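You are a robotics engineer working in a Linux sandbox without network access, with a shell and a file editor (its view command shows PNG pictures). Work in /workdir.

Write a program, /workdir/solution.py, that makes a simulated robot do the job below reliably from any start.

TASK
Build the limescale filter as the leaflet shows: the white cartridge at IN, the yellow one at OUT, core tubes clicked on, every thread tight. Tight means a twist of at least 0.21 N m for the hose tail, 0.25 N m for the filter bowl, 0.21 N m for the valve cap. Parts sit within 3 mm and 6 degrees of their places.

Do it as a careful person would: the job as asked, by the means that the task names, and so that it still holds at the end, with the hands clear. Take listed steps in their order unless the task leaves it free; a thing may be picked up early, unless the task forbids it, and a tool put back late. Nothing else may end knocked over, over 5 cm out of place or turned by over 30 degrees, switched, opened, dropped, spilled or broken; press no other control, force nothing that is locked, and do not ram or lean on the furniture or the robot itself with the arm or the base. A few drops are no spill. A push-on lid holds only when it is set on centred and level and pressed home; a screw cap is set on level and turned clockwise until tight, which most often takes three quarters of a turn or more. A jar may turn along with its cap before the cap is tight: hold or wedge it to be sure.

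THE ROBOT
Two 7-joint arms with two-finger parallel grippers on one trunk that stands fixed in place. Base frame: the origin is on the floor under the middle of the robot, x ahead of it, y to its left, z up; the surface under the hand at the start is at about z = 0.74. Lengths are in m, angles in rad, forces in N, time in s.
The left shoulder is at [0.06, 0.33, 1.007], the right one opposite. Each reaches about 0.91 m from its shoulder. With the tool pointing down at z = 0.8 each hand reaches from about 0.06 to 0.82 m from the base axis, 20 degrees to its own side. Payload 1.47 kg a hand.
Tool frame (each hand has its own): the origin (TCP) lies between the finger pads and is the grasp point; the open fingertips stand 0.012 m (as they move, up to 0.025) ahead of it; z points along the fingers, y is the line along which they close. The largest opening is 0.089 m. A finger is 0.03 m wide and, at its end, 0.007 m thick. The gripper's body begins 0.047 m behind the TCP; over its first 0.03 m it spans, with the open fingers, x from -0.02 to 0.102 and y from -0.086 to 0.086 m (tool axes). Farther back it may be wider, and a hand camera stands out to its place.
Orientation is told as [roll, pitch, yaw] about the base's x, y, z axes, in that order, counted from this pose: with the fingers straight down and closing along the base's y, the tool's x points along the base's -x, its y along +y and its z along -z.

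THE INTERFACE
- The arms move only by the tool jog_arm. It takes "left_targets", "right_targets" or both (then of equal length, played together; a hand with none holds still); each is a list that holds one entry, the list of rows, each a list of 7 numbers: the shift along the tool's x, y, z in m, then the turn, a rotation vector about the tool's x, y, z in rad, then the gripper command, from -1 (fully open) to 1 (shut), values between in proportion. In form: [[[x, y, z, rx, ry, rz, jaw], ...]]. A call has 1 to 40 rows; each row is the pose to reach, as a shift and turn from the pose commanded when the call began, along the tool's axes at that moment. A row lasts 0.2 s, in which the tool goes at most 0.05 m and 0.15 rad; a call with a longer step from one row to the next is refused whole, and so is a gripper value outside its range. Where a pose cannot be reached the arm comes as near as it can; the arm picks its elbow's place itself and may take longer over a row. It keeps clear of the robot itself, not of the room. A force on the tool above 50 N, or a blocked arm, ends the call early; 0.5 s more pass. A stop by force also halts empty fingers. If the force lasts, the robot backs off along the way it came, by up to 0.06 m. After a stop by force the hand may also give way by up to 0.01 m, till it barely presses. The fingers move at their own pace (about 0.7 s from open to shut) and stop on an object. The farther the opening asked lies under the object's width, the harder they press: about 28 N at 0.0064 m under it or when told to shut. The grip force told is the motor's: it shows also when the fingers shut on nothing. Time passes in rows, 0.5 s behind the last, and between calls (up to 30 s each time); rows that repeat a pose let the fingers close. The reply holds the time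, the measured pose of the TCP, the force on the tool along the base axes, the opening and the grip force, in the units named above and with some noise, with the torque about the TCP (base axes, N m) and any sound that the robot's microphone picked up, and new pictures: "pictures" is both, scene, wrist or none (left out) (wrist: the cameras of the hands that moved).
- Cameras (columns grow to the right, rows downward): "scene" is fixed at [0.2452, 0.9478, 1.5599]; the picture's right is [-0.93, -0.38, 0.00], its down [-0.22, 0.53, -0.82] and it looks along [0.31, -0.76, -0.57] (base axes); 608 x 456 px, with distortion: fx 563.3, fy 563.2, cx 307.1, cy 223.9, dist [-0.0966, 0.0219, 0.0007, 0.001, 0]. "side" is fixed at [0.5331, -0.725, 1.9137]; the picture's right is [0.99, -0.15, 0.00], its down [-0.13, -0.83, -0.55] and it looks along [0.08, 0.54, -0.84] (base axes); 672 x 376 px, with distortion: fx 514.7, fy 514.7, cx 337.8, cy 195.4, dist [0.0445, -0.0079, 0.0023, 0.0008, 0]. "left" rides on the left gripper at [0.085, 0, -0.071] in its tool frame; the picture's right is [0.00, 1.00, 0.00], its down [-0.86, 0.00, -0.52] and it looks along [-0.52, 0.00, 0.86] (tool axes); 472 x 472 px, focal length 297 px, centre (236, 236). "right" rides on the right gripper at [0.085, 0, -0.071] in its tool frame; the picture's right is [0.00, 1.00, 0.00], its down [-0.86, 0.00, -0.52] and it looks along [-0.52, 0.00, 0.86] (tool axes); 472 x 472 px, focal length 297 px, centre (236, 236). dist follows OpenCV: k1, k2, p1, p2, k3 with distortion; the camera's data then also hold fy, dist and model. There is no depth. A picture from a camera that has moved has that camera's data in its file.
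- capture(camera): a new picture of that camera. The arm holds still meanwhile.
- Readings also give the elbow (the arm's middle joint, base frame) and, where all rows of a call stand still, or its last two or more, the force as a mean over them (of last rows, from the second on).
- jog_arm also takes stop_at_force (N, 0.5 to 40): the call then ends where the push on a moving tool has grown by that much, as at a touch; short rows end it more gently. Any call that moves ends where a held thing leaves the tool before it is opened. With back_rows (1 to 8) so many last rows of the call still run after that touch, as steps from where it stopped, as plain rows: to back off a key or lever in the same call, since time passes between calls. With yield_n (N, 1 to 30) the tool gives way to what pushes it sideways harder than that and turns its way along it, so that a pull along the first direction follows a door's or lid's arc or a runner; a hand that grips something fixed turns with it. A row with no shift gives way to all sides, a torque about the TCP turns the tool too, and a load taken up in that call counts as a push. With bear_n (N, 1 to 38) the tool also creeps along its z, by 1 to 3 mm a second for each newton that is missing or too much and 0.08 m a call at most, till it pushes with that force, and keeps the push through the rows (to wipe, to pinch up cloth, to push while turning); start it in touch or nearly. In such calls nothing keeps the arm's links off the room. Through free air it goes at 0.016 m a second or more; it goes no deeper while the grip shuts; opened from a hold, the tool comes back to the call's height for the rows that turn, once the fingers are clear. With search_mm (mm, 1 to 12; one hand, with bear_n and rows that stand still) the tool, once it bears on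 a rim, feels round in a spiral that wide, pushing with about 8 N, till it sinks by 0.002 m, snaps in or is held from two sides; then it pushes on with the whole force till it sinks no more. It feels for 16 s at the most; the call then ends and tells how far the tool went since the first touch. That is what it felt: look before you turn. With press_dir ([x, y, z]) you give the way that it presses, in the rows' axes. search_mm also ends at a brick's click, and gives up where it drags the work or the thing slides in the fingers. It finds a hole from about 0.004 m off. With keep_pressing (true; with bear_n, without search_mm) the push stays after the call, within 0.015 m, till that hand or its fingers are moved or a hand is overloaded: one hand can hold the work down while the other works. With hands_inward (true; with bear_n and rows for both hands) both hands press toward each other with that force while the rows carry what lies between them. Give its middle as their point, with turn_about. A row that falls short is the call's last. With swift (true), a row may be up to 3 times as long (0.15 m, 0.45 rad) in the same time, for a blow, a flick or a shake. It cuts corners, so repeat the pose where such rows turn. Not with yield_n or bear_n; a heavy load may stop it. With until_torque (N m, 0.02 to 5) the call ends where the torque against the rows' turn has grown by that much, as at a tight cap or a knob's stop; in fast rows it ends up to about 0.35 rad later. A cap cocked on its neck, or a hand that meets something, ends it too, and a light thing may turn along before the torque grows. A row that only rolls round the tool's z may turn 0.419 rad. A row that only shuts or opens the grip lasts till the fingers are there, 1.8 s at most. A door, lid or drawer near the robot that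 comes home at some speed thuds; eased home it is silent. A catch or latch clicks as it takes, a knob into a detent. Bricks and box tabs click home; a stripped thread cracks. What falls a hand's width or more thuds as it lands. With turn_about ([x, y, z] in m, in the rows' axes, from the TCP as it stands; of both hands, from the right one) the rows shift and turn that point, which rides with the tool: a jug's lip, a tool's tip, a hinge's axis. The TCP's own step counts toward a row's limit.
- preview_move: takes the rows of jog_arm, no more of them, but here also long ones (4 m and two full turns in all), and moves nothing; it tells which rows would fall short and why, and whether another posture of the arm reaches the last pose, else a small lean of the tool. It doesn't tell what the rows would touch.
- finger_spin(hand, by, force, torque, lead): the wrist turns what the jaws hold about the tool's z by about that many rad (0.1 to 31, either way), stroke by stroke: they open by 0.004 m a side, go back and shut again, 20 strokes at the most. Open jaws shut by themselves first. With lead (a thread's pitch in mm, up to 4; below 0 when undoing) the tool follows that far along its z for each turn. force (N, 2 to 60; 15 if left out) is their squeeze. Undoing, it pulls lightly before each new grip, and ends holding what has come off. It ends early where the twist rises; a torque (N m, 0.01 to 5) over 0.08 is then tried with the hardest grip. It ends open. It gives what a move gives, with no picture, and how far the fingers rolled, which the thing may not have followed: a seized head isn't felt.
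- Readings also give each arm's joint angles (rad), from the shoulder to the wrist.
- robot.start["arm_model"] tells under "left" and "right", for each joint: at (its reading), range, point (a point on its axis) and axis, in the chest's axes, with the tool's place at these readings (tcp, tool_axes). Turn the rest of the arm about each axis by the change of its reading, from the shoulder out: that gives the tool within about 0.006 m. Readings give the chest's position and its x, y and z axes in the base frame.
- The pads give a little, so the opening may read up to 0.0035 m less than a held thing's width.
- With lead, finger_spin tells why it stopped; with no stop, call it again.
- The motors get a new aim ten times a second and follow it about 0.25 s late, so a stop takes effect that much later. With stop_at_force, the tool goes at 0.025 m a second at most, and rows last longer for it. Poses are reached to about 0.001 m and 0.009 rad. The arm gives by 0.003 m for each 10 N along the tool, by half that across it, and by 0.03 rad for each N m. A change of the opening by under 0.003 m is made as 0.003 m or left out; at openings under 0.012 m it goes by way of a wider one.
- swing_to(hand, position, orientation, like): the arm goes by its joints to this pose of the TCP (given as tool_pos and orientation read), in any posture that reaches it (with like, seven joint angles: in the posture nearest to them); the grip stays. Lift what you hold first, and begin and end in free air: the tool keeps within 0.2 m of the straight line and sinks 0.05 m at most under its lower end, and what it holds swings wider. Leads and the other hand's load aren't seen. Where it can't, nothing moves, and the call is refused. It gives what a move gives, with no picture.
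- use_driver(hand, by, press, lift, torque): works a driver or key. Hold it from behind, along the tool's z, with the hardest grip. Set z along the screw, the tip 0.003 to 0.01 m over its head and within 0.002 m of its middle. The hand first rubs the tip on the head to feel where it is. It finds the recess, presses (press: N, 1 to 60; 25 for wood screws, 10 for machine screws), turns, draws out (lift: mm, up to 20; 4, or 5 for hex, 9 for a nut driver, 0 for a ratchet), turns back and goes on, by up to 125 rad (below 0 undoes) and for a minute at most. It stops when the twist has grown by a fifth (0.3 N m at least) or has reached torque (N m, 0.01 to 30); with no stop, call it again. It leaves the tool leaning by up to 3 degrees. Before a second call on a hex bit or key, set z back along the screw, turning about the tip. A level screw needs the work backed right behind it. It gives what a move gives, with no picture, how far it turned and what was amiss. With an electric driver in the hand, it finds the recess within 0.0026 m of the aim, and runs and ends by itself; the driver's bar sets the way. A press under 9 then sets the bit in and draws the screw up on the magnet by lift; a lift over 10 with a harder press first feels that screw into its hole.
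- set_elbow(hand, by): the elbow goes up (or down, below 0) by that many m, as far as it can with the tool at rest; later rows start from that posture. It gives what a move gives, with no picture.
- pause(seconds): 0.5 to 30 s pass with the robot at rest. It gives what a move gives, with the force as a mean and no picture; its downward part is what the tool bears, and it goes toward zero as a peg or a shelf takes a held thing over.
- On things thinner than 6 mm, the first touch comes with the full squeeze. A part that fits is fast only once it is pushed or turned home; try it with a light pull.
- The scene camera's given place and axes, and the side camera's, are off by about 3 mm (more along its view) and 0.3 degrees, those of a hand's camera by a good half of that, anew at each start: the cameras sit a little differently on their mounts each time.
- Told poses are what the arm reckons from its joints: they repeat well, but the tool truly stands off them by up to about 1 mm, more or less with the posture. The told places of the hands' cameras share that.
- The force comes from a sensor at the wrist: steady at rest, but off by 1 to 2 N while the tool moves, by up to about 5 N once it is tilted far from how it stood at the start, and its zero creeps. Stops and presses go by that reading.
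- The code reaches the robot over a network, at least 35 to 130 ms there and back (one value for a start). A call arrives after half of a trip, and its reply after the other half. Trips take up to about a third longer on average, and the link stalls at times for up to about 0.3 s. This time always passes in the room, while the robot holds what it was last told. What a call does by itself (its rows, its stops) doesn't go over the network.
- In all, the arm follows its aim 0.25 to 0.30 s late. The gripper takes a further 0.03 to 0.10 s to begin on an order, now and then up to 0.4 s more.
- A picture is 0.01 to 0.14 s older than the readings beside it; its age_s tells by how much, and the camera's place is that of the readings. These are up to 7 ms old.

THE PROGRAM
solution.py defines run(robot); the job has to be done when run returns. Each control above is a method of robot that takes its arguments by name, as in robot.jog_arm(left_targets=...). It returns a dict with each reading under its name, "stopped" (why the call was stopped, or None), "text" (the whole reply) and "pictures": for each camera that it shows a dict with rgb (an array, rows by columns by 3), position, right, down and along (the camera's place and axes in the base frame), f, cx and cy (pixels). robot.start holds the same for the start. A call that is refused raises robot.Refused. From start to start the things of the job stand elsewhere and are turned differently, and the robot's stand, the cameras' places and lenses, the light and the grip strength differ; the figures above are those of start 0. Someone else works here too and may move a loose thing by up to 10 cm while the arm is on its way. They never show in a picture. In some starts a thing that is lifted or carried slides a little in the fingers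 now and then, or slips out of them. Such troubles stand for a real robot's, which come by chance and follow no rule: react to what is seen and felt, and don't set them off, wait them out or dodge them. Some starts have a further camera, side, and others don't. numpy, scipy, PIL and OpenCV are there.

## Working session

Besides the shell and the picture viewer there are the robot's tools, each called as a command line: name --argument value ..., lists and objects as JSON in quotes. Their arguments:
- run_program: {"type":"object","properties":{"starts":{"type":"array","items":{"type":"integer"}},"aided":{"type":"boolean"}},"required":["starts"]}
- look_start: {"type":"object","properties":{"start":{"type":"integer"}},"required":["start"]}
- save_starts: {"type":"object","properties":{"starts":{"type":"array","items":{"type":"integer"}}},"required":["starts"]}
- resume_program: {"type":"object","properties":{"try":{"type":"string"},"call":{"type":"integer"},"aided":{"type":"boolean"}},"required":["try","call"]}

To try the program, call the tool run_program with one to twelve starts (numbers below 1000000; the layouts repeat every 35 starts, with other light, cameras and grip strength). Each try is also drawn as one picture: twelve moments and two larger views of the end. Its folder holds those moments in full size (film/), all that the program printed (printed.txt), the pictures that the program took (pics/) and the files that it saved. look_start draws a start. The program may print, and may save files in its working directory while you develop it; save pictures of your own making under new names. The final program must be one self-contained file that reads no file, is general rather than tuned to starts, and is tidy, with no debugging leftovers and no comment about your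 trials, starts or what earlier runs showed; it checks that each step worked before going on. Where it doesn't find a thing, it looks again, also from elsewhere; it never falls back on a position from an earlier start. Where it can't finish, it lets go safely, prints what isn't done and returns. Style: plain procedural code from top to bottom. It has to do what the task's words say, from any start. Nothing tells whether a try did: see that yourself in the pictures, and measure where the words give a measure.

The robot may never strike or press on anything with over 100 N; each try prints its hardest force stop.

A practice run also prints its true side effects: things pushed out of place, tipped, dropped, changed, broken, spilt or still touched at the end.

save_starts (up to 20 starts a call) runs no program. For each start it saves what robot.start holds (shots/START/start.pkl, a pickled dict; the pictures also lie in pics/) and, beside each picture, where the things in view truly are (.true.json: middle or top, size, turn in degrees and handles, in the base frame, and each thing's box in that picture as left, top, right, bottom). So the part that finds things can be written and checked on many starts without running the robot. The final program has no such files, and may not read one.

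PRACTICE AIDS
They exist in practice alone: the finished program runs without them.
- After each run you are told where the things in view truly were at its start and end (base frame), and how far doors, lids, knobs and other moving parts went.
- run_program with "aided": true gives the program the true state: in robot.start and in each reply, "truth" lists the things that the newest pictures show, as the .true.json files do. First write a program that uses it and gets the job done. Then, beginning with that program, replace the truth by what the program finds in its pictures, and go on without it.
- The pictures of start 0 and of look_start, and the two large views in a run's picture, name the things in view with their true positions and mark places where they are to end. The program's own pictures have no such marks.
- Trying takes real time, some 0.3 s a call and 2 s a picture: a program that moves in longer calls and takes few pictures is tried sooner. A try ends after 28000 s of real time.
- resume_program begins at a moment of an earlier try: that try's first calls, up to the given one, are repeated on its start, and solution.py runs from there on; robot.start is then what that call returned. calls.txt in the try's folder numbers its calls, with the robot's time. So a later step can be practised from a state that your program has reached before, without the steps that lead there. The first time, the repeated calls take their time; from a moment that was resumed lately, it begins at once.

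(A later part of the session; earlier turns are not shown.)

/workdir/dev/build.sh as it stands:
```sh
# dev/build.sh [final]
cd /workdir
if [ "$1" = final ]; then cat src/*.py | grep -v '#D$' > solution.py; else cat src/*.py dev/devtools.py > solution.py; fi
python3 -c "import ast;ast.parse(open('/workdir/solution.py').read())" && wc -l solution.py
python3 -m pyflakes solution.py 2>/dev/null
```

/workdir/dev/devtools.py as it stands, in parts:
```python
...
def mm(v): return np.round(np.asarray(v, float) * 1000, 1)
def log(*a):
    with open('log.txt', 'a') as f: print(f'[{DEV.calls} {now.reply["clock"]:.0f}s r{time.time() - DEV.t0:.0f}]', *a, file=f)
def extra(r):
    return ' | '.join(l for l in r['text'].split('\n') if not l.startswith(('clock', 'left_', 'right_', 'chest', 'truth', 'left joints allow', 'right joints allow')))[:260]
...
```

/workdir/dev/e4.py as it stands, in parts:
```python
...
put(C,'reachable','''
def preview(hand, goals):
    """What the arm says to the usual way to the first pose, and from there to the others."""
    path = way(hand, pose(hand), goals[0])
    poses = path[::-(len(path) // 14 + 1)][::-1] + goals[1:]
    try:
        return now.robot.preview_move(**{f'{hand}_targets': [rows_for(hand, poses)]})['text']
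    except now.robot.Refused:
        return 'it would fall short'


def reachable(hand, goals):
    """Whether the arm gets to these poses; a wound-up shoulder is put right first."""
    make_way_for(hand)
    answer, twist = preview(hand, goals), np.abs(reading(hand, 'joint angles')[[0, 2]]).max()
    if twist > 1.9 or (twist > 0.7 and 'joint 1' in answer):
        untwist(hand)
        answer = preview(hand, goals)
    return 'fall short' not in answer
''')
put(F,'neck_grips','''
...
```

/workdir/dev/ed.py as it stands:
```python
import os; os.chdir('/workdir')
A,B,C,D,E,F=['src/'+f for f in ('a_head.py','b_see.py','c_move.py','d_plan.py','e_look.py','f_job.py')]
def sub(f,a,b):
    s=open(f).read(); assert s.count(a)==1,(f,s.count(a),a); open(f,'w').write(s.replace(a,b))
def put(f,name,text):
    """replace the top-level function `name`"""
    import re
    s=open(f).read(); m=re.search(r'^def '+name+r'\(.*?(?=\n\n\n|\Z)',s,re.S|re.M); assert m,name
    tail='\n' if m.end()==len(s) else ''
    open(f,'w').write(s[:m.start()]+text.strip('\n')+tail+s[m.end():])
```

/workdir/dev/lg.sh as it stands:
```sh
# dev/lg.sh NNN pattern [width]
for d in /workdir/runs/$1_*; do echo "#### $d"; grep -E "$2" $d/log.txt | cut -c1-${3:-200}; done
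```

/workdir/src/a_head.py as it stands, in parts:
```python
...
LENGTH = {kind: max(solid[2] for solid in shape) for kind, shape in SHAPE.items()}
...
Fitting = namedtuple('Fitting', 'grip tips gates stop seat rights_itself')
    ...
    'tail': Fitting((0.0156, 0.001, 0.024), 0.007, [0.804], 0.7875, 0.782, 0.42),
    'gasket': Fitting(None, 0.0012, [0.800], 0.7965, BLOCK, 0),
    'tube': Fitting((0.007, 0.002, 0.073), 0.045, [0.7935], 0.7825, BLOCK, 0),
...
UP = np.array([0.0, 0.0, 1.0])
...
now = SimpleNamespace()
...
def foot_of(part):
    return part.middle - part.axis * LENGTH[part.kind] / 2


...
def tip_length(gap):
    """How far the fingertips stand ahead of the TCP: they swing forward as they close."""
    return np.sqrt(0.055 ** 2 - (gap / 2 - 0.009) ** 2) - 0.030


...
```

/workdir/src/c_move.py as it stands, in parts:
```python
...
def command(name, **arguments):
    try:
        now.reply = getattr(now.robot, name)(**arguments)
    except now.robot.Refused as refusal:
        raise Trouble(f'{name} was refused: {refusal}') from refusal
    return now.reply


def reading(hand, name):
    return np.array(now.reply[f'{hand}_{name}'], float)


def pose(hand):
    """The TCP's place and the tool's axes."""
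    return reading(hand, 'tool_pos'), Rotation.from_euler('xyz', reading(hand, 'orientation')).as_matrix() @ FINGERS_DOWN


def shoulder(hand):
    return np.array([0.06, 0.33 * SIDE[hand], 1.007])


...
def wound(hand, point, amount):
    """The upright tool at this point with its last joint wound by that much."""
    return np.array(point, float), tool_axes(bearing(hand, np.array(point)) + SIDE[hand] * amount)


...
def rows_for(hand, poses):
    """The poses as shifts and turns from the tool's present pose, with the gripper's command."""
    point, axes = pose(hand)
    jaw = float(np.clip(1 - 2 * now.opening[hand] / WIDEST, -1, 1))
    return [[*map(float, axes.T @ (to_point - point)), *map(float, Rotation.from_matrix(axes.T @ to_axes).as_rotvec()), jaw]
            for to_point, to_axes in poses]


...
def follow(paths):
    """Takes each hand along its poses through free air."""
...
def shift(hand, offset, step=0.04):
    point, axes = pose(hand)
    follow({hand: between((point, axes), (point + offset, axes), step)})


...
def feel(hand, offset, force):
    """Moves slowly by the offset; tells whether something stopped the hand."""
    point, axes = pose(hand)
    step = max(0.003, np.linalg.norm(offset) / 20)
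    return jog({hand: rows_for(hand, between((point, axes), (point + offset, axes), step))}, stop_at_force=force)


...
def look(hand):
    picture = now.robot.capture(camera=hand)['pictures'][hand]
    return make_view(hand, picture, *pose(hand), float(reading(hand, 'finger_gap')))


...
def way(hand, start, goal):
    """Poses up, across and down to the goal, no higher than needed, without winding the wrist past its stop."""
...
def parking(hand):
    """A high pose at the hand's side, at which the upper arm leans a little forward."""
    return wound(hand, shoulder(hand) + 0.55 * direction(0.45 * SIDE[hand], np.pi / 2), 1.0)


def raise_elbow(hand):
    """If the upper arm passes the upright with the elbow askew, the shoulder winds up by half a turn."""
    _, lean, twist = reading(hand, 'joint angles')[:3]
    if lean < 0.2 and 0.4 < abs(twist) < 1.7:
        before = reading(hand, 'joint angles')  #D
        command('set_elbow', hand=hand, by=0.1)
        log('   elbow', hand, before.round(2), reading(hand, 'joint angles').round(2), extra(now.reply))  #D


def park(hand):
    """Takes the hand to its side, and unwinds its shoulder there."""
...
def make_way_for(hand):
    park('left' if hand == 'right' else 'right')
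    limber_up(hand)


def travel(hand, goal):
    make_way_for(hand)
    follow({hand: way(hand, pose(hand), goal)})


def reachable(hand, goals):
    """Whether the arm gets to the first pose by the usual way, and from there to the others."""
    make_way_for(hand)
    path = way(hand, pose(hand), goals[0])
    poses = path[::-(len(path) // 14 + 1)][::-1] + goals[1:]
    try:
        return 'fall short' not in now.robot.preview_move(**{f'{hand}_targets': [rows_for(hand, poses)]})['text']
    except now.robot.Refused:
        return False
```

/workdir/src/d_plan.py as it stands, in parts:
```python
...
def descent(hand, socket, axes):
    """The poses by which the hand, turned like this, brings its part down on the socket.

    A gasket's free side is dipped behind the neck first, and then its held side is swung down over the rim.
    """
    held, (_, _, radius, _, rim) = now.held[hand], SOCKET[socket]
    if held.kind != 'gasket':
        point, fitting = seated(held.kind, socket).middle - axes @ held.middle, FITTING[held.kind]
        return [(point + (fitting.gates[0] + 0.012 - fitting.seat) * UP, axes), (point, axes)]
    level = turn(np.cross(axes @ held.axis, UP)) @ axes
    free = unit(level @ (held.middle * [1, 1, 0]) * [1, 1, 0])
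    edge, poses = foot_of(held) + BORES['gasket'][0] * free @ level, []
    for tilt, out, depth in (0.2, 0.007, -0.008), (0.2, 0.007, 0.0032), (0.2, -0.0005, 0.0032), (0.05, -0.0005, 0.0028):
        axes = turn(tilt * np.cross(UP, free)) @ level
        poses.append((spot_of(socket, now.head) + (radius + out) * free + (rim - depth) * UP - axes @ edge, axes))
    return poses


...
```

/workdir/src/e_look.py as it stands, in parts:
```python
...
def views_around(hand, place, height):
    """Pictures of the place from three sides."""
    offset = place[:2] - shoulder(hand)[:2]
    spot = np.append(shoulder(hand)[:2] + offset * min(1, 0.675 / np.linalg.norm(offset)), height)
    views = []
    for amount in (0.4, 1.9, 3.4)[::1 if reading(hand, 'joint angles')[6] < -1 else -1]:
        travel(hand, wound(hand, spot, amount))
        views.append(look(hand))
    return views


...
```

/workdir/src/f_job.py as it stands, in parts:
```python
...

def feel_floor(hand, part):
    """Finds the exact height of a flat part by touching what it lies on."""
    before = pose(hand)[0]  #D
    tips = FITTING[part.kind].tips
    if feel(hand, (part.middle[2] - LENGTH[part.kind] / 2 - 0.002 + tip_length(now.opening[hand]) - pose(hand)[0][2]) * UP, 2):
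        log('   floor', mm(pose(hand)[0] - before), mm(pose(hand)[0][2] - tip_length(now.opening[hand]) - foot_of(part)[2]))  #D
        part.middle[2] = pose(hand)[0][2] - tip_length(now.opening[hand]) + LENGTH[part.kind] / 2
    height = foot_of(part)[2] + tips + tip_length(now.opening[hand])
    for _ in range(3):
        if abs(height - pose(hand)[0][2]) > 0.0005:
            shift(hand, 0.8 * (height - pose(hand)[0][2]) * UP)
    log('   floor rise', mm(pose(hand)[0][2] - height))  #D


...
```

View /workdir/pics/m.png

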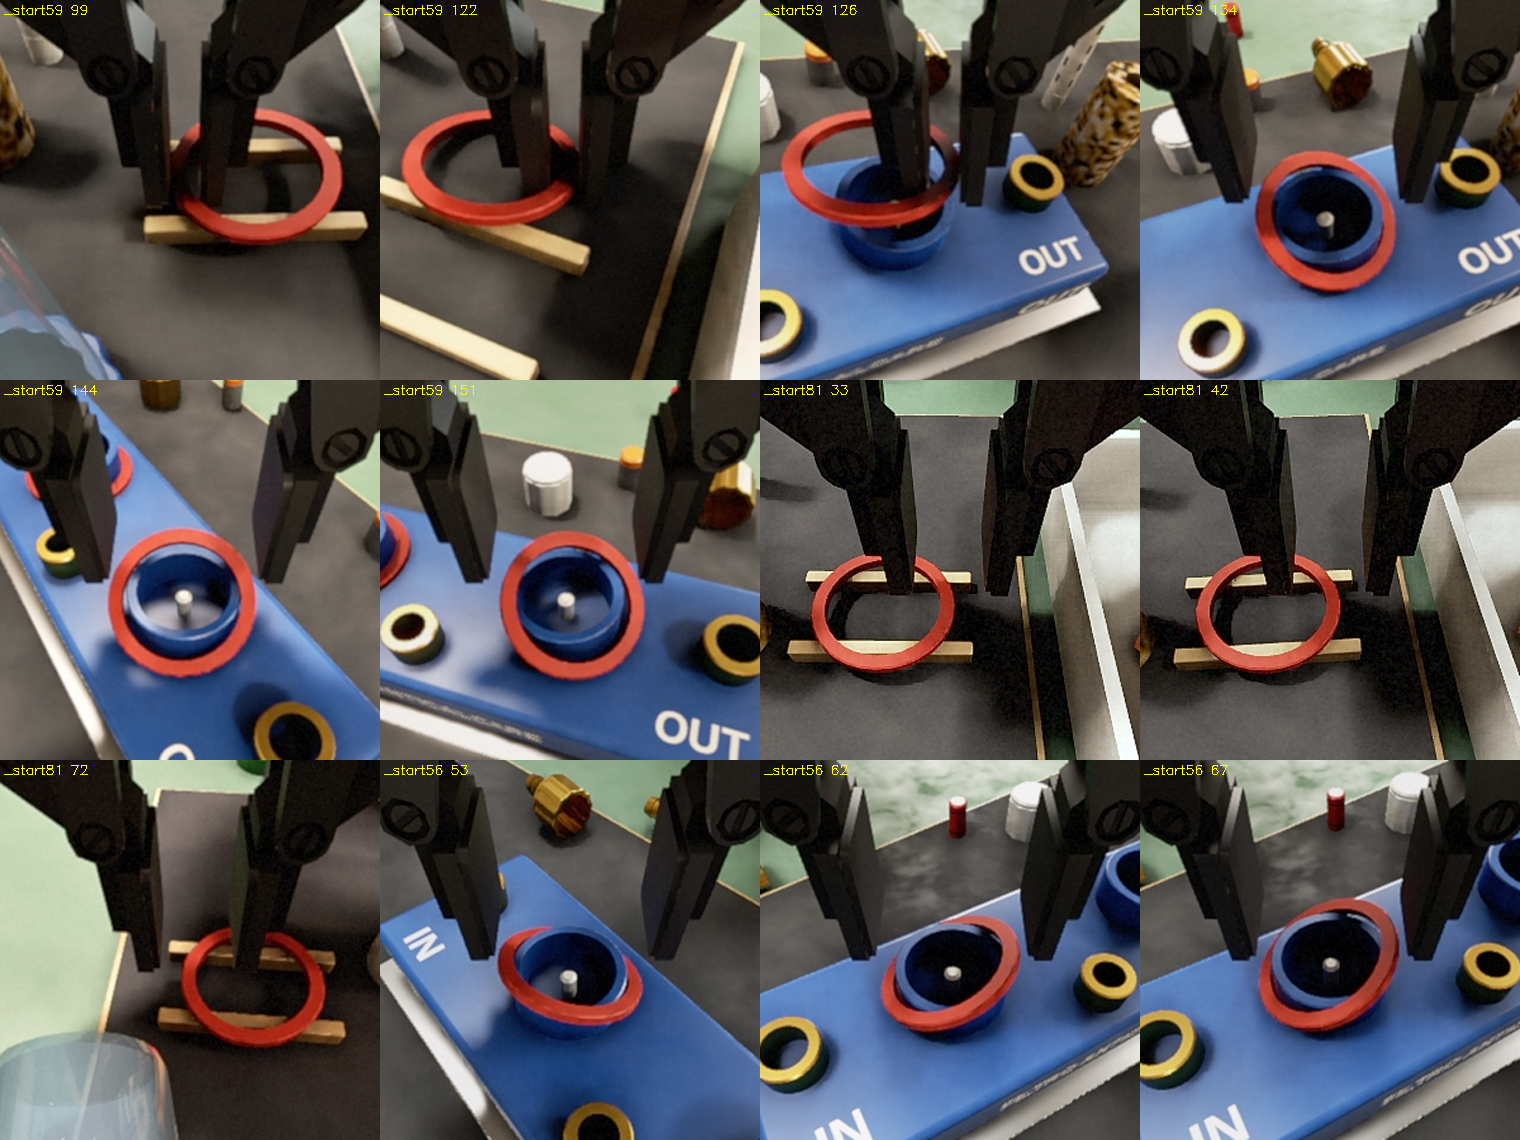

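```bash
cd /workdir/dev; cat > p2.py <<'E'
from ed import *
sub(C,"0.4 < abs(twist) < 1.7","0.65 < abs(twist) < 1.7")
put(C,'park','''def park(hand, unwind=False):
    """Takes the hand to its side, where its arm can swing back to a natural posture."""
    if np.linalg.norm(pose(hand)[0] - parking(hand)[0]) > 0.02:
        raise_elbow(hand)
        follow({hand: way(hand, pose(hand), parking(hand))})
    if unwind or abs(reading(hand, 'joint angles')[2]) > 1.5:
        before = reading(hand, 'joint angles')  #D
        command('swing_to', hand=hand, position=now.reply[f'{hand}_tool_pos'],
                orientation=now.reply[f'{hand}_orientation'], like=[-0.45, 0.3, 0, 1.6, 0, 1.25, 1.0 - np.pi])
        log('   untwist', hand, before.round(2), reading(hand, 'joint angles').round(2), extra(now.reply))  #D
''')
put(C,'reachable','''def preview(hand, goals):
    """What the arm says to the usual way to the first pose, and from there to the others."""
    path = way(hand, pose(hand), goals[0])
    poses = path[::-(len(path) // 14 + 1)][::-1] + goals[1:]
    try:
        return now.robot.preview_move(**{f'{hand}_targets': [rows_for(hand, poses)]})['text']
    except now.robot.Refused:
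        return 'it would fall short'


def reachable(hand, goals):
    """Whether the arm gets to these poses, if need be after unwinding its shoulder."""
    make_way_for(hand)
    answer = preview(hand, goals)
    if 'joint 1' in answer and abs(reading(hand, 'joint angles')[2]) > 0.4:
        park(hand, unwind=True)
        answer = preview(hand, goals)
    return 'fall short' not in answer
''')
sub(E,'''        travel(hand, wound(hand, spot, amount))
        views.append(look(hand))''','''        if reachable(hand, [wound(hand, spot, amount)]):
            travel(hand, wound(hand, spot, amount))
            views.append(look(hand))''')
sub(A,"Fitting(None, 0.0012, [0.800]","Fitting(None, 0.0012, [0.800]")
put(F,'feel_floor','''def feel_floor(hand, part):
    """Brings the fingertips down on what a flat part lies on, which also tells its exact height."""
    before = pose(hand)[0]  #D
    tips = tip_length(now.opening[hand])
    if feel(hand, (foot_of(part)[2] - 0.002 + tips - pose(hand)[0][2]) * UP, 4):
        log('   floor', mm(pose(hand)[0] - before), mm(pose(hand)[0][2] - tips - foot_of(part)[2]), reading(hand, 'contact_force'))  #D
        part.middle[2] = pose(hand)[0][2] - tips + LENGTH[part.kind] / 2
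    else:
        log('   no floor', mm(pose(hand)[0][2] - tips - foot_of(part)[2]), reading(hand, 'contact_force'))  #D
        shift(hand, (foot_of(part)[2] + tips - pose(hand)[0][2]) * UP)
''')
sub(D,"(0.2, 0.007, -0.008), (0.2, 0.007, 0.0032), (0.2, -0.0005, 0.0032), (0.05, -0.0005, 0.0028)","(0.2, 0.007, -0.008), (0.2, 0.007, 0.0035), (0.2, -0.0025, 0.0035), (0.08, -0.0025, 0.0028)")
E
python3 p2.py && cd .. && sh dev/build.sh
cat > dev/options.json <<'E'
{"troubles":2,"real":700,"only":["gasket"],"miss":0.0016,"fix":"search"}
E
```

```text
1919 solution.py
```

run_program --starts '[56,59,93,81]'

```text
start 56: the program ran to its end; ended at 121 s after 88 calls; force stops 0; side effects: none; picture: runs/022_start56/film.png
truly, at the start (base frame, m): filter head middle [0.639, 0.112, 0.772], turned 84.0 degrees; mesh strainer middle [0.41, 0.037, 0.751], turned -55.0 degrees; bowl gasket middle [0.64, 0.382, 0.757], turned -90.0 degrees; string cartridge middle [0.67, -0.139, 0.779], turned 122.0 degrees; centring ring middle [0.497, 0.35, 0.753], turned 73.0 degrees; mesh strainer middle [0.428, 0.098, 0.751], turned -144.0 degrees; bowl gasket middle [0.64, -0.218, 0.757], turned -90.0 degrees; crystal cartridge middle [0.602, 0.307, 0.779], turned 7.0 degrees; centring ring middle [0.533, -0.284, 0.751], turned 25.0 degrees; bypass valve middle [0.507, 0.151, 0.759], turned 32.0 degrees; hose tail middle [0.467, 0.001, 0.756], turned -89.0 degrees; core tube middle [0.555, 0.297, 0.784], turned -90.0 degrees; filter bowl middle [0.715, 0.317, 0.786], turned -90.0 degrees; hose tail middle [0.517, -0.068, 0.763], turned -97.0 degrees; core tube middle [0.555, -0.133, 0.784], turned -90.0 degrees; filter bowl middle [0.741, -0.13, 0.774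], turned 93.0 degrees
truly, at the end (base frame, m): filter head middle [0.639, 0.112, 0.772], turned 84.0 degrees; mesh strainer middle [0.41, 0.037, 0.751], turned -55.0 degrees; bowl gasket middle [0.64, 0.163, 0.783], turned -137.0 degrees; string cartridge middle [0.67, -0.139, 0.779], turned 122.0 degrees; centring ring middle [0.497, 0.35, 0.753], turned 73.0 degrees; mesh strainer middle [0.428, 0.098, 0.751], turned -144.0 degrees; bowl gasket middle [0.628, 0.06, 0.783], turned -44.0 degrees; crystal cartridge middle [0.602, 0.307, 0.779], turned 7.0 degrees; centring ring middle [0.533, -0.285, 0.751], turned 24.0 degrees; bypass valve middle [0.507, 0.151, 0.759], turned 32.0 degrees; hose tail middle [0.467, 0.001, 0.756], turned -89.0 degrees; core tube middle [0.555, 0.297, 0.784], turned -90.0 degrees; filter bowl middle [0.715, 0.317, 0.786], turned -90.0 degrees; hose tail middle [0.518, -0.068, 0.763], turned -9.0 degrees; core tube middle [0.555, -0.133, 0.784], turned -90.0 degrees; filter bowl middle [0.743, -0.13, 0.774], turned 22.0 degrees
Not done: valve at the valve port, strainer at the IN port, strainer at the OUT port, cap at the valve port, tail at the IN port, tail at the OUT port, tube at the IN neck, tube at the OUT neck, white cartridge at the IN neck, yellow cartridge at the OUT neck, ring at the IN neck, ring at the OUT neck, bowl at the IN neck, bowl at the OUT neck.

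start 59: the program ran to its end; ended at 95 s after 58 calls; force stops 0; side effects: scale gasket1 is still touched; picture: runs/022_start59/film.png
truly, at the start (base frame, m): filter head middle [0.736, 0.079, 0.772], turned 90.0 degrees; mesh strainer middle [0.561, 0.147, 0.758], turned -117.0 degrees; bowl gasket middle [0.69, 0.382, 0.757], turned -90.0 degrees; string cartridge middle [0.657, -0.13, 0.779], turned -131.0 degrees; centring ring middle [0.473, 0.372, 0.746], turned -137.0 degrees; mesh strainer middle [0.547, -0.021, 0.758], turned -138.0 degrees; bowl gasket middle [0.69, -0.218, 0.757], turned -90.0 degrees; crystal cartridge middle [0.662, 0.284, 0.779], turned 44.0 degrees; centring ring middle [0.592, -0.256, 0.753], turned 147.0 degrees; bypass valve middle [0.466, 0.161, 0.752], turned -12.0 degrees; hose tail middle [0.562, 0.211, 0.763], turned -177.0 degrees; core tube middle [0.605, 0.297, 0.784], turned -90.0 degrees; filter bowl middle [0.765, 0.317, 0.786], turned -90.0 degrees; hose tail middle [0.59, -0.058, 0.771], turned -90.0 degrees; core tube middle [0.605, -0.133, 0.784], turned -90.0 degrees; filter bowl middle [0.791, -0.164, 0.774], turned -142.0 degrees
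truly, at the end (base frame, m): filter head middle [0.695, 0.093, 0.772], turned 89.0 degrees; mesh strainer middle [0.561, 0.147, 0.758], turned -117.0 degrees; bowl gasket middle [0.69, 0.382, 0.757], turned -90.0 degrees; string cartridge middle [0.657, -0.13, 0.779], turned -131.0 degrees; centring ring middle [0.473, 0.372, 0.746], turned -137.0 degrees; mesh strainer middle [0.547, -0.021, 0.758], turned -138.0 degrees; bowl gasket middle [0.691, -0.218, 0.866], turned -91.0 degrees; crystal cartridge middle [0.662, 0.284, 0.779], turned 44.0 degrees; centring ring middle [0.592, -0.256, 0.753], turned 147.0 degrees; bypass valve middle [0.466, 0.161, 0.752], turned -12.0 degrees; hose tail middle [0.561, 0.217, 0.763], turned 93.0 degrees; core tube middle [0.605, 0.297, 0.784], turned -90.0 degrees; filter bowl middle [0.765, 0.317, 0.786], turned -90.0 degrees; hose tail middle [0.59, -0.058, 0.771], turned -90.0 degrees; core tube middle [0.605, -0.133, 0.784], turned -90.0 degrees; filter bowl middle [0.79, -0.163, 0.774], turned 146.0 degrees
Trouble: there is no room for the gasket.
Trouble: there is no room for the gasket.

start 93: the program ran to its end; ended at 129 s after 84 calls; force stops 0; side effects: scale gasket1 is still touched; picture: runs/022_start93/film.png
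truly, at the start (base frame, m): filter head middle [0.701, 0.132, 0.772], turned -90.0 degrees; mesh strainer middle [0.544, 0.132, 0.758], turned -134.0 degrees; bowl gasket middle [0.69, 0.432, 0.757], turned -90.0 degrees; string cartridge middle [0.755, -0.174, 0.779], turned 113.0 degrees; centring ring middle [0.529, 0.432, 0.751], turned 96.0 degrees; mesh strainer middle [0.461, 0.047, 0.751], turned -34.0 degrees; bowl gasket middle [0.69, -0.168, 0.757], turned -90.0 degrees; crystal cartridge middle [0.68, 0.342, 0.779], turned -90.0 degrees; centring ring middle [0.429, -0.154, 0.746], turned 3.0 degrees; bypass valve middle [0.557, 0.172, 0.759], turned 138.0 degrees; hose tail middle [0.463, 0.171, 0.755], turned -121.0 degrees; core tube middle [0.605, 0.347, 0.784], turned -90.0 degrees; filter bowl middle [0.749, 0.35, 0.774], turned -10.0 degrees; hose tail middle [0.65, -0.096, 0.763], turned 87.0 degrees; core tube middle [0.605, -0.083, 0.784], turned -90.0 degrees; filter bowl middle [0.827, -0.087, 0.772], turned 11.0 degrees
truly, at the end (base frame, m): filter head middle [0.686, 0.137, 0.772], turned -92.0 degrees; mesh strainer middle [0.544, 0.132, 0.758], turned -134.0 degrees; bowl gasket middle [0.693, 0.189, 0.783], turned -137.0 degrees; string cartridge middle [0.755, -0.174, 0.779], turned 113.0 degrees; centring ring middle [0.528, 0.432, 0.751], turned 97.0 degrees; mesh strainer middle [0.461, 0.047, 0.751], turned -34.0 degrees; bowl gasket middle [0.691, -0.168, 0.864], turned -92.0 degrees; crystal cartridge middle [0.68, 0.342, 0.779], turned -90.0 degrees; centring ring middle [0.429, -0.154, 0.746], turned 3.0 degrees; bypass valve middle [0.557, 0.172, 0.759], turned 138.0 degrees; hose tail middle [0.463, 0.171, 0.755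], turned -121.0 degrees; core tube middle [0.605, 0.347, 0.784], turned -90.0 degrees; filter bowl middle [0.747, 0.335, 0.774], turned -96.0 degrees; hose tail middle [0.652, -0.096, 0.763], turned 3.0 degrees; core tube middle [0.605, -0.083, 0.784], turned -90.0 degrees; filter bowl middle [0.826, -0.083, 0.771], turned 68.0 degrees
Trouble: there is no room for the gasket.
Trouble: there is no room for the gasket.

start 81: the program ran to its end; ended at 151 s after 99 calls; force stops 0; side effects: none; picture: runs/022_start81/film.png
truly, at the start (base frame, m): filter head middle [0.651, 0.082, 0.772], turned -90.0 degrees; mesh strainer middle [0.498, 0.04, 0.758], turned 152.0 degrees; bowl gasket middle [0.64, 0.382, 0.757], turned -90.0 degrees; string cartridge middle [0.62, -0.149, 0.779], turned 128.0 degrees; centring ring middle [0.411, 0.365, 0.746], turned 28.0 degrees; mesh strainer middle [0.51, -0.029, 0.758], turned 17.0 degrees; bowl gasket middle [0.64, -0.218, 0.757], turned -90.0 degrees; crystal cartridge middle [0.647, 0.318, 0.779], turned 0.0 degrees; centring ring middle [0.435, -0.208, 0.746], turned -172.0 degrees; bypass valve middle [0.495, 0.171, 0.759], turned -110.0 degrees; hose tail middle [0.542, 0.047, 0.763], turned 173.0 degrees; core tube middle [0.555, 0.297, 0.784], turned -90.0 degrees; filter bowl middle [0.711, 0.273, 0.774], turned 93.0 degrees; hose tail middle [0.509, -0.102, 0.763], turned -14.0 degrees; core tube middle [0.555, -0.133, 0.784], turned -90.0 degrees; filter bowl middle [0.727, -0.263, 0.774], turned -165.0 degrees
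truly, at the end (base frame, m): filter head middle [0.651, 0.082, 0.772], turned -90.0 degrees; mesh strainer middle [0.498, 0.04, 0.758], turned 152.0 degrees; bowl gasket middle [0.655, 0.133, 0.783], turned -135.0 degrees; string cartridge middle [0.62, -0.149, 0.779], turned 128.0 degrees; centring ring middle [0.411, 0.365, 0.746], turned 28.0 degrees; mesh strainer middle [0.51, -0.029, 0.758], turned 17.0 degrees; bowl gasket middle [0.656, 0.03, 0.783], turned -46.0 degrees; crystal cartridge middle [0.647, 0.318, 0.779], turned 0.0 degrees; centring ring middle [0.435, -0.208, 0.746], turned -172.0 degrees; bypass valve middle [0.495, 0.171, 0.759], turned -110.0 degrees; hose tail middle [0.543, 0.053, 0.763], turned 84.0 degrees; core tube middle [0.555, 0.297, 0.784], turned -90.0 degrees; filter bowl middle [0.713, 0.273, 0.774], turned 21.0 degrees; hose tail middle [0.51, -0.101, 0.763], turned 75.0 degrees; core tube middle [0.555, -0.133, 0.784], turned -90.0 degrees; filter bowl middle [0.727, -0.261, 0.774], turned 124.0 degrees
Not done: valve at the valve port, strainer at the IN port, strainer at the OUT port, cap at the valve port, tail at the IN port, tail at the OUT port, tube at the IN neck, tube at the OUT neck, white cartridge at the IN neck, yellow cartridge at the OUT neck, ring at the IN neck, ring at the OUT neck, bowl at the IN neck, bowl at the OUT neck.
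```

```bash
cd /workdir; sh dev/lg.sh 022 'floor|closed|held|MISS|hooked|seated|tips|rubbed|TROUB|NOTE|untw|Error|head 0' 170
```

```text
#### /workdir/runs/022_start56
[38 56s r118]    no floor 0.2 [-0.7  0.4  3.1]
[40 58s r131]    closed 0.0104 [ 0.5 -2.5  0.8]
[41 58s r133]    held [ -1.4 -22.5  23.3] [-1.   0.1 -0. ] [-0.    -0.002 -1.   ] 0.28
[42 59s r138] MISS [-0.2  1.6  0. ]
[45 62s r149]    head 0.65 [-0.5  0.2  0. ] [-0.  0.  0.] yaw 1.4544
[47 66s r160]    hooked [-0.3 -0.4  0.5] [ 0.28689529 -0.36313624 -0.92510711]
[48 67s r165]    hooked [-0.1 -0.6  0.5] [ 0.28448823  0.18950079 -0.68786328]
[53 71s r177]    head 0.65 [ 0.6 -0.   0. ] [-0.   0.1  0. ] yaw 1.4634
[53 71s r177]    seated gasket [-0.3 -0.5  3.2] 0.64 [0.48 0.22]
[58 77s r190]    gasket tips 799.5 0.0464 True
[59 77s r214]    NOTE the right tool went since the first touch: [-0.0007, 0.0001, -0.0127] | stopped in row 2 (right hand): it sank and bears again, or is held from two 
[59 82s r214]    rubbed [-6.000e-01  7.000e-01  7.852e+02] [ 0.8 -0.3  0.9] the right tool went since the first touch: [-0.0007, 0.0001, -0.0127] | stopped in row 2 (righ
[60 83s r221]    gasket tips 785.3 0.0468 True
[62 84s r226]    head 0.62 [-0.7  0.3  0. ] [ 0.  -0.2  0. ] yaw 1.4622
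[62 84s r226]    seated gasket [-0.5  0.1  0.2] 0.9 [0.69 0.26]
[69 97s r256]    floor [ 0.   0.1 -0.4] 0.9 [-0.2  0.   0.6]
[70 99s r262]    closed 0.0104 [-0.1 -0.5  0. ]
[71 99s r265]    held [  1.4 -21.1  23.1] [1.3 1.5 0. ] [ 0.003  0.002 -1.   ] 0.48
[72 100s r268] MISS [-1.5 -0.5  0. ]
[75 102s r277]    head 0.76 [ 1.5 -0.4  0. ] [ 0.  -0.1  0. ] yaw 1.4639
[77 106s r291]    hooked [0.5 1.4 0.7] [-0.78237255 -2.34048287 -0.0057558 ]
[78 107s r297]    hooked [0.5 1.3 0.6] [ 0.55408554 -2.45606906  0.50071347]
[83 112s r317]    head 0.75 [-0.1 -0.1  0. ] [-0.1 -0.2  0. ] yaw 1.4631
[83 112s r318]    seated gasket [-0.3 -0.2 -0.7] 0.9 [0.71 0.31]
[84 115s r327]    gasket tips 785.2 0.0472 True
[86 116s r331]    head 0.8 [0.2 0.3 0. ] [-0.  -0.1  0. ] yaw 1.4624
[86 116s r331]    seated gasket [-0.2 -0.1 -0.8] 0.95 [0.71 0.3 ]
#### /workdir/runs/022_start59
[40 66s r127]    head 0.6 [-1.3 -0.1  0. ] [0.1 0.1 0. ] yaw 1.5665
[47 78s r174]    head 0.7 [-0.1 -0.5  0. ] [0.1 0.2 0. ] yaw 1.5568
[54 91s r203]    floor [ 0.1  0.1 -1. ] -0.1 [-0.3 -0.2  0.6]
[55 93s r209]    closed 0.0104 [ 0.1 -0.3  1.4]
[56 93s r211]    held [ -0.2 -23.   22.7] [-0.  -0.4  0. ] [-0. -0. -1.] 0.39
[57 94s r214] TROUBLE there is no room for the gasket
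[58 95s r218] TROUBLE there is no room for the gasket
#### /workdir/runs/022_start81
[42 68s r134]    floor [ 0.1  0.  -0.2] 0.9 [-0.4 -0.2  0.8]
[43 70s r141]    closed 0.0104 [ 0.5 -0.5  0.1]
[44 70s r142]    held [-1.2 22.3 23. ] [-0.7 -0.3  0. ] [-0.    -0.001 -1.   ] 0.27
[45 70s r146] MISS [-0.7 -1.4  0. ]
[48 73s r156]    head 0.72 [-1.8 -0.   0. ] [-0.1  0.   0. ] yaw 4.7137
[50 77s r168]    hooked [-0.3 -2.8 -0.1] [-2.66995708  3.35480928 -0.77883493]
[51 78s r173]    hooked [-0.2 -1.  -0.9] [-0.00359991  0.02157979  0.29920119]
[56 83s r185]    head 0.63 [ 0.4 -0.2  0. ] [-0.  -0.1  0. ] yaw 4.7105
[56 83s r185]    seated gasket [0.5 0.5 1.9] 0.44 [0.32 0.27]
[59 88s r196]    gasket tips 790.8 0.0464 True
[62 92s r205]    head 0.67 [-0.2  0.7  0. ] [0.1 0.  0. ] yaw 4.7117
[62 92s r205]    seated gasket [0.1 0.1 1.2] 0.46 [0.56 0.28]
[67 98s r217]    gasket tips 802.0 0.0464 True
[68 98s r254]    NOTE the left tool went since the first touch: [-0.0033, -0.0027, -0.0161] | stopped in row 2 (left hand): it sank and bears again, or is held from two s
[68 106s r254]    rubbed [ -2.6  -3.2 785.2] [-0.7  0.4  1. ] the left tool went since the first touch: [-0.0033, -0.0027, -0.0161] | stopped in row 2 (left hand): it san
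[69 107s r261]    gasket tips 785.2 0.0464 True
[71 108s r266]    head 0.8 [ 0.4 -0.2  0. ] [ 0. -0.  0.] yaw 4.7132
[71 108s r266]    seated gasket [-0.5 -0.7 -0.2] 0.8 [0.72 0.26]
[78 122s r296]    floor [ 0.1  0.1 -0.5] 0.7 [-0.2  0.   0.6]
[79 124s r301]    closed 0.0104 [ 0.1 -0.4  0.3]
[80 124s r303]    held [  1.8 -22.6  23.2] [1.8 0.  0. ] [-0.002 -0.    -1.   ] 0.48
[81 125s r307] MISS [0.5 1.5 0. ]
[84 128s r318]    head 0.65 [ 2.4 -0.   0. ] [-0.1 -0.1  0. ] yaw 4.7107
[86 132s r332]    hooked [-1.1  1.3  0.7] [-1.06208199 -3.50595508 -1.54927751]
[87 133s r338]    hooked [-1.1  1.1  0.6] [ 0.07771309 -2.46097935 -0.27846241]
[92 138s r359]    head 0.48 [-0.1 -0.2  0. ] [0.1 0.5 0. ] yaw 4.7133
[92 138s r359]    seated gasket [-0.2  0.3 -2. ] 0.78 [0.75 0.34]
[95 144s r372]    gasket tips 785.2 0.0472 True
[97 145s r378]    head 0.47 [-0.3 -0.2  0. ] [0.1 0.5 0. ] yaw 4.7140
[97 145s r378]    seated gasket [-0.2  0.3 -1.7] 0.85 [0.74 0.34]
#### /workdir/runs/022_start93
[41 72s r139]    head 0.8 [-2.2  0.3  0. ] [ 0.1 -0.1  0. ] yaw 4.7107
[48 81s r169]    head 0.83 [-0.4  0.1  0. ] [0.1 0.  0. ] yaw 4.6671
[54 91s r193]    floor [ 0.3 -0.5  0. ] 1.3 [-0.3  0.1  1. ]
[55 92s r199]    closed 0.0103 [ 0.3  0.1 -0.2]
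[56 92s r201]    held [ 0.3 21.2 23. ] [ 0.5 -1.4  0. ] [-0.006 -0.004 -1.   ] 0.35
[57 94s r205] MISS [1.5 0.6 0. ]
[60 96s r214]    head 0.71 [0.7 0.3 0. ] [ 0.1 -0.   0. ] yaw 4.6669
[63 101s r231]    hooked [-2.1 -1.8  1.7] [ 2.6032104   2.9896991  -2.38012497]
[64 102s r236]    hooked [-1.8 -1.4  1.3] [ 3.18460629  2.31876368 -0.22719537]
[69 107s r254]    head 0.7 [ 0.  -0.1  0. ] [-0.  -0.2  0. ] yaw 4.6640
[69 107s r254]    seated gasket [ 0.2  0.1 -1.4] 0.98 [0.73 0.33]
[70 111s r263]    gasket tips 785.5 0.0468 True
[72 112s r268]    head 0.69 [0.1 0.1 0. ] [ 0.  -0.2  0. ] yaw 4.6627
[72 112s r268]    seated gasket [ 0.1  0.3 -1.4] 1.0 [0.71 0.33]
[79 124s r295]    no floor 0.3 [-1.8 -0.4  2.9]
[81 126s r307]    closed 0.0103 [0.7 0.7 1. ]
[82 126s r310]    held [ -0.4 -23.8  23. ] [ 0.4 -1.2 -0. ] [ 0.003  0.    -1.   ] 0.23
[83 127s r315] TROUBLE there is no room for the gasket
[84 129s r319] TROUBLE there is no room for the gasket
```

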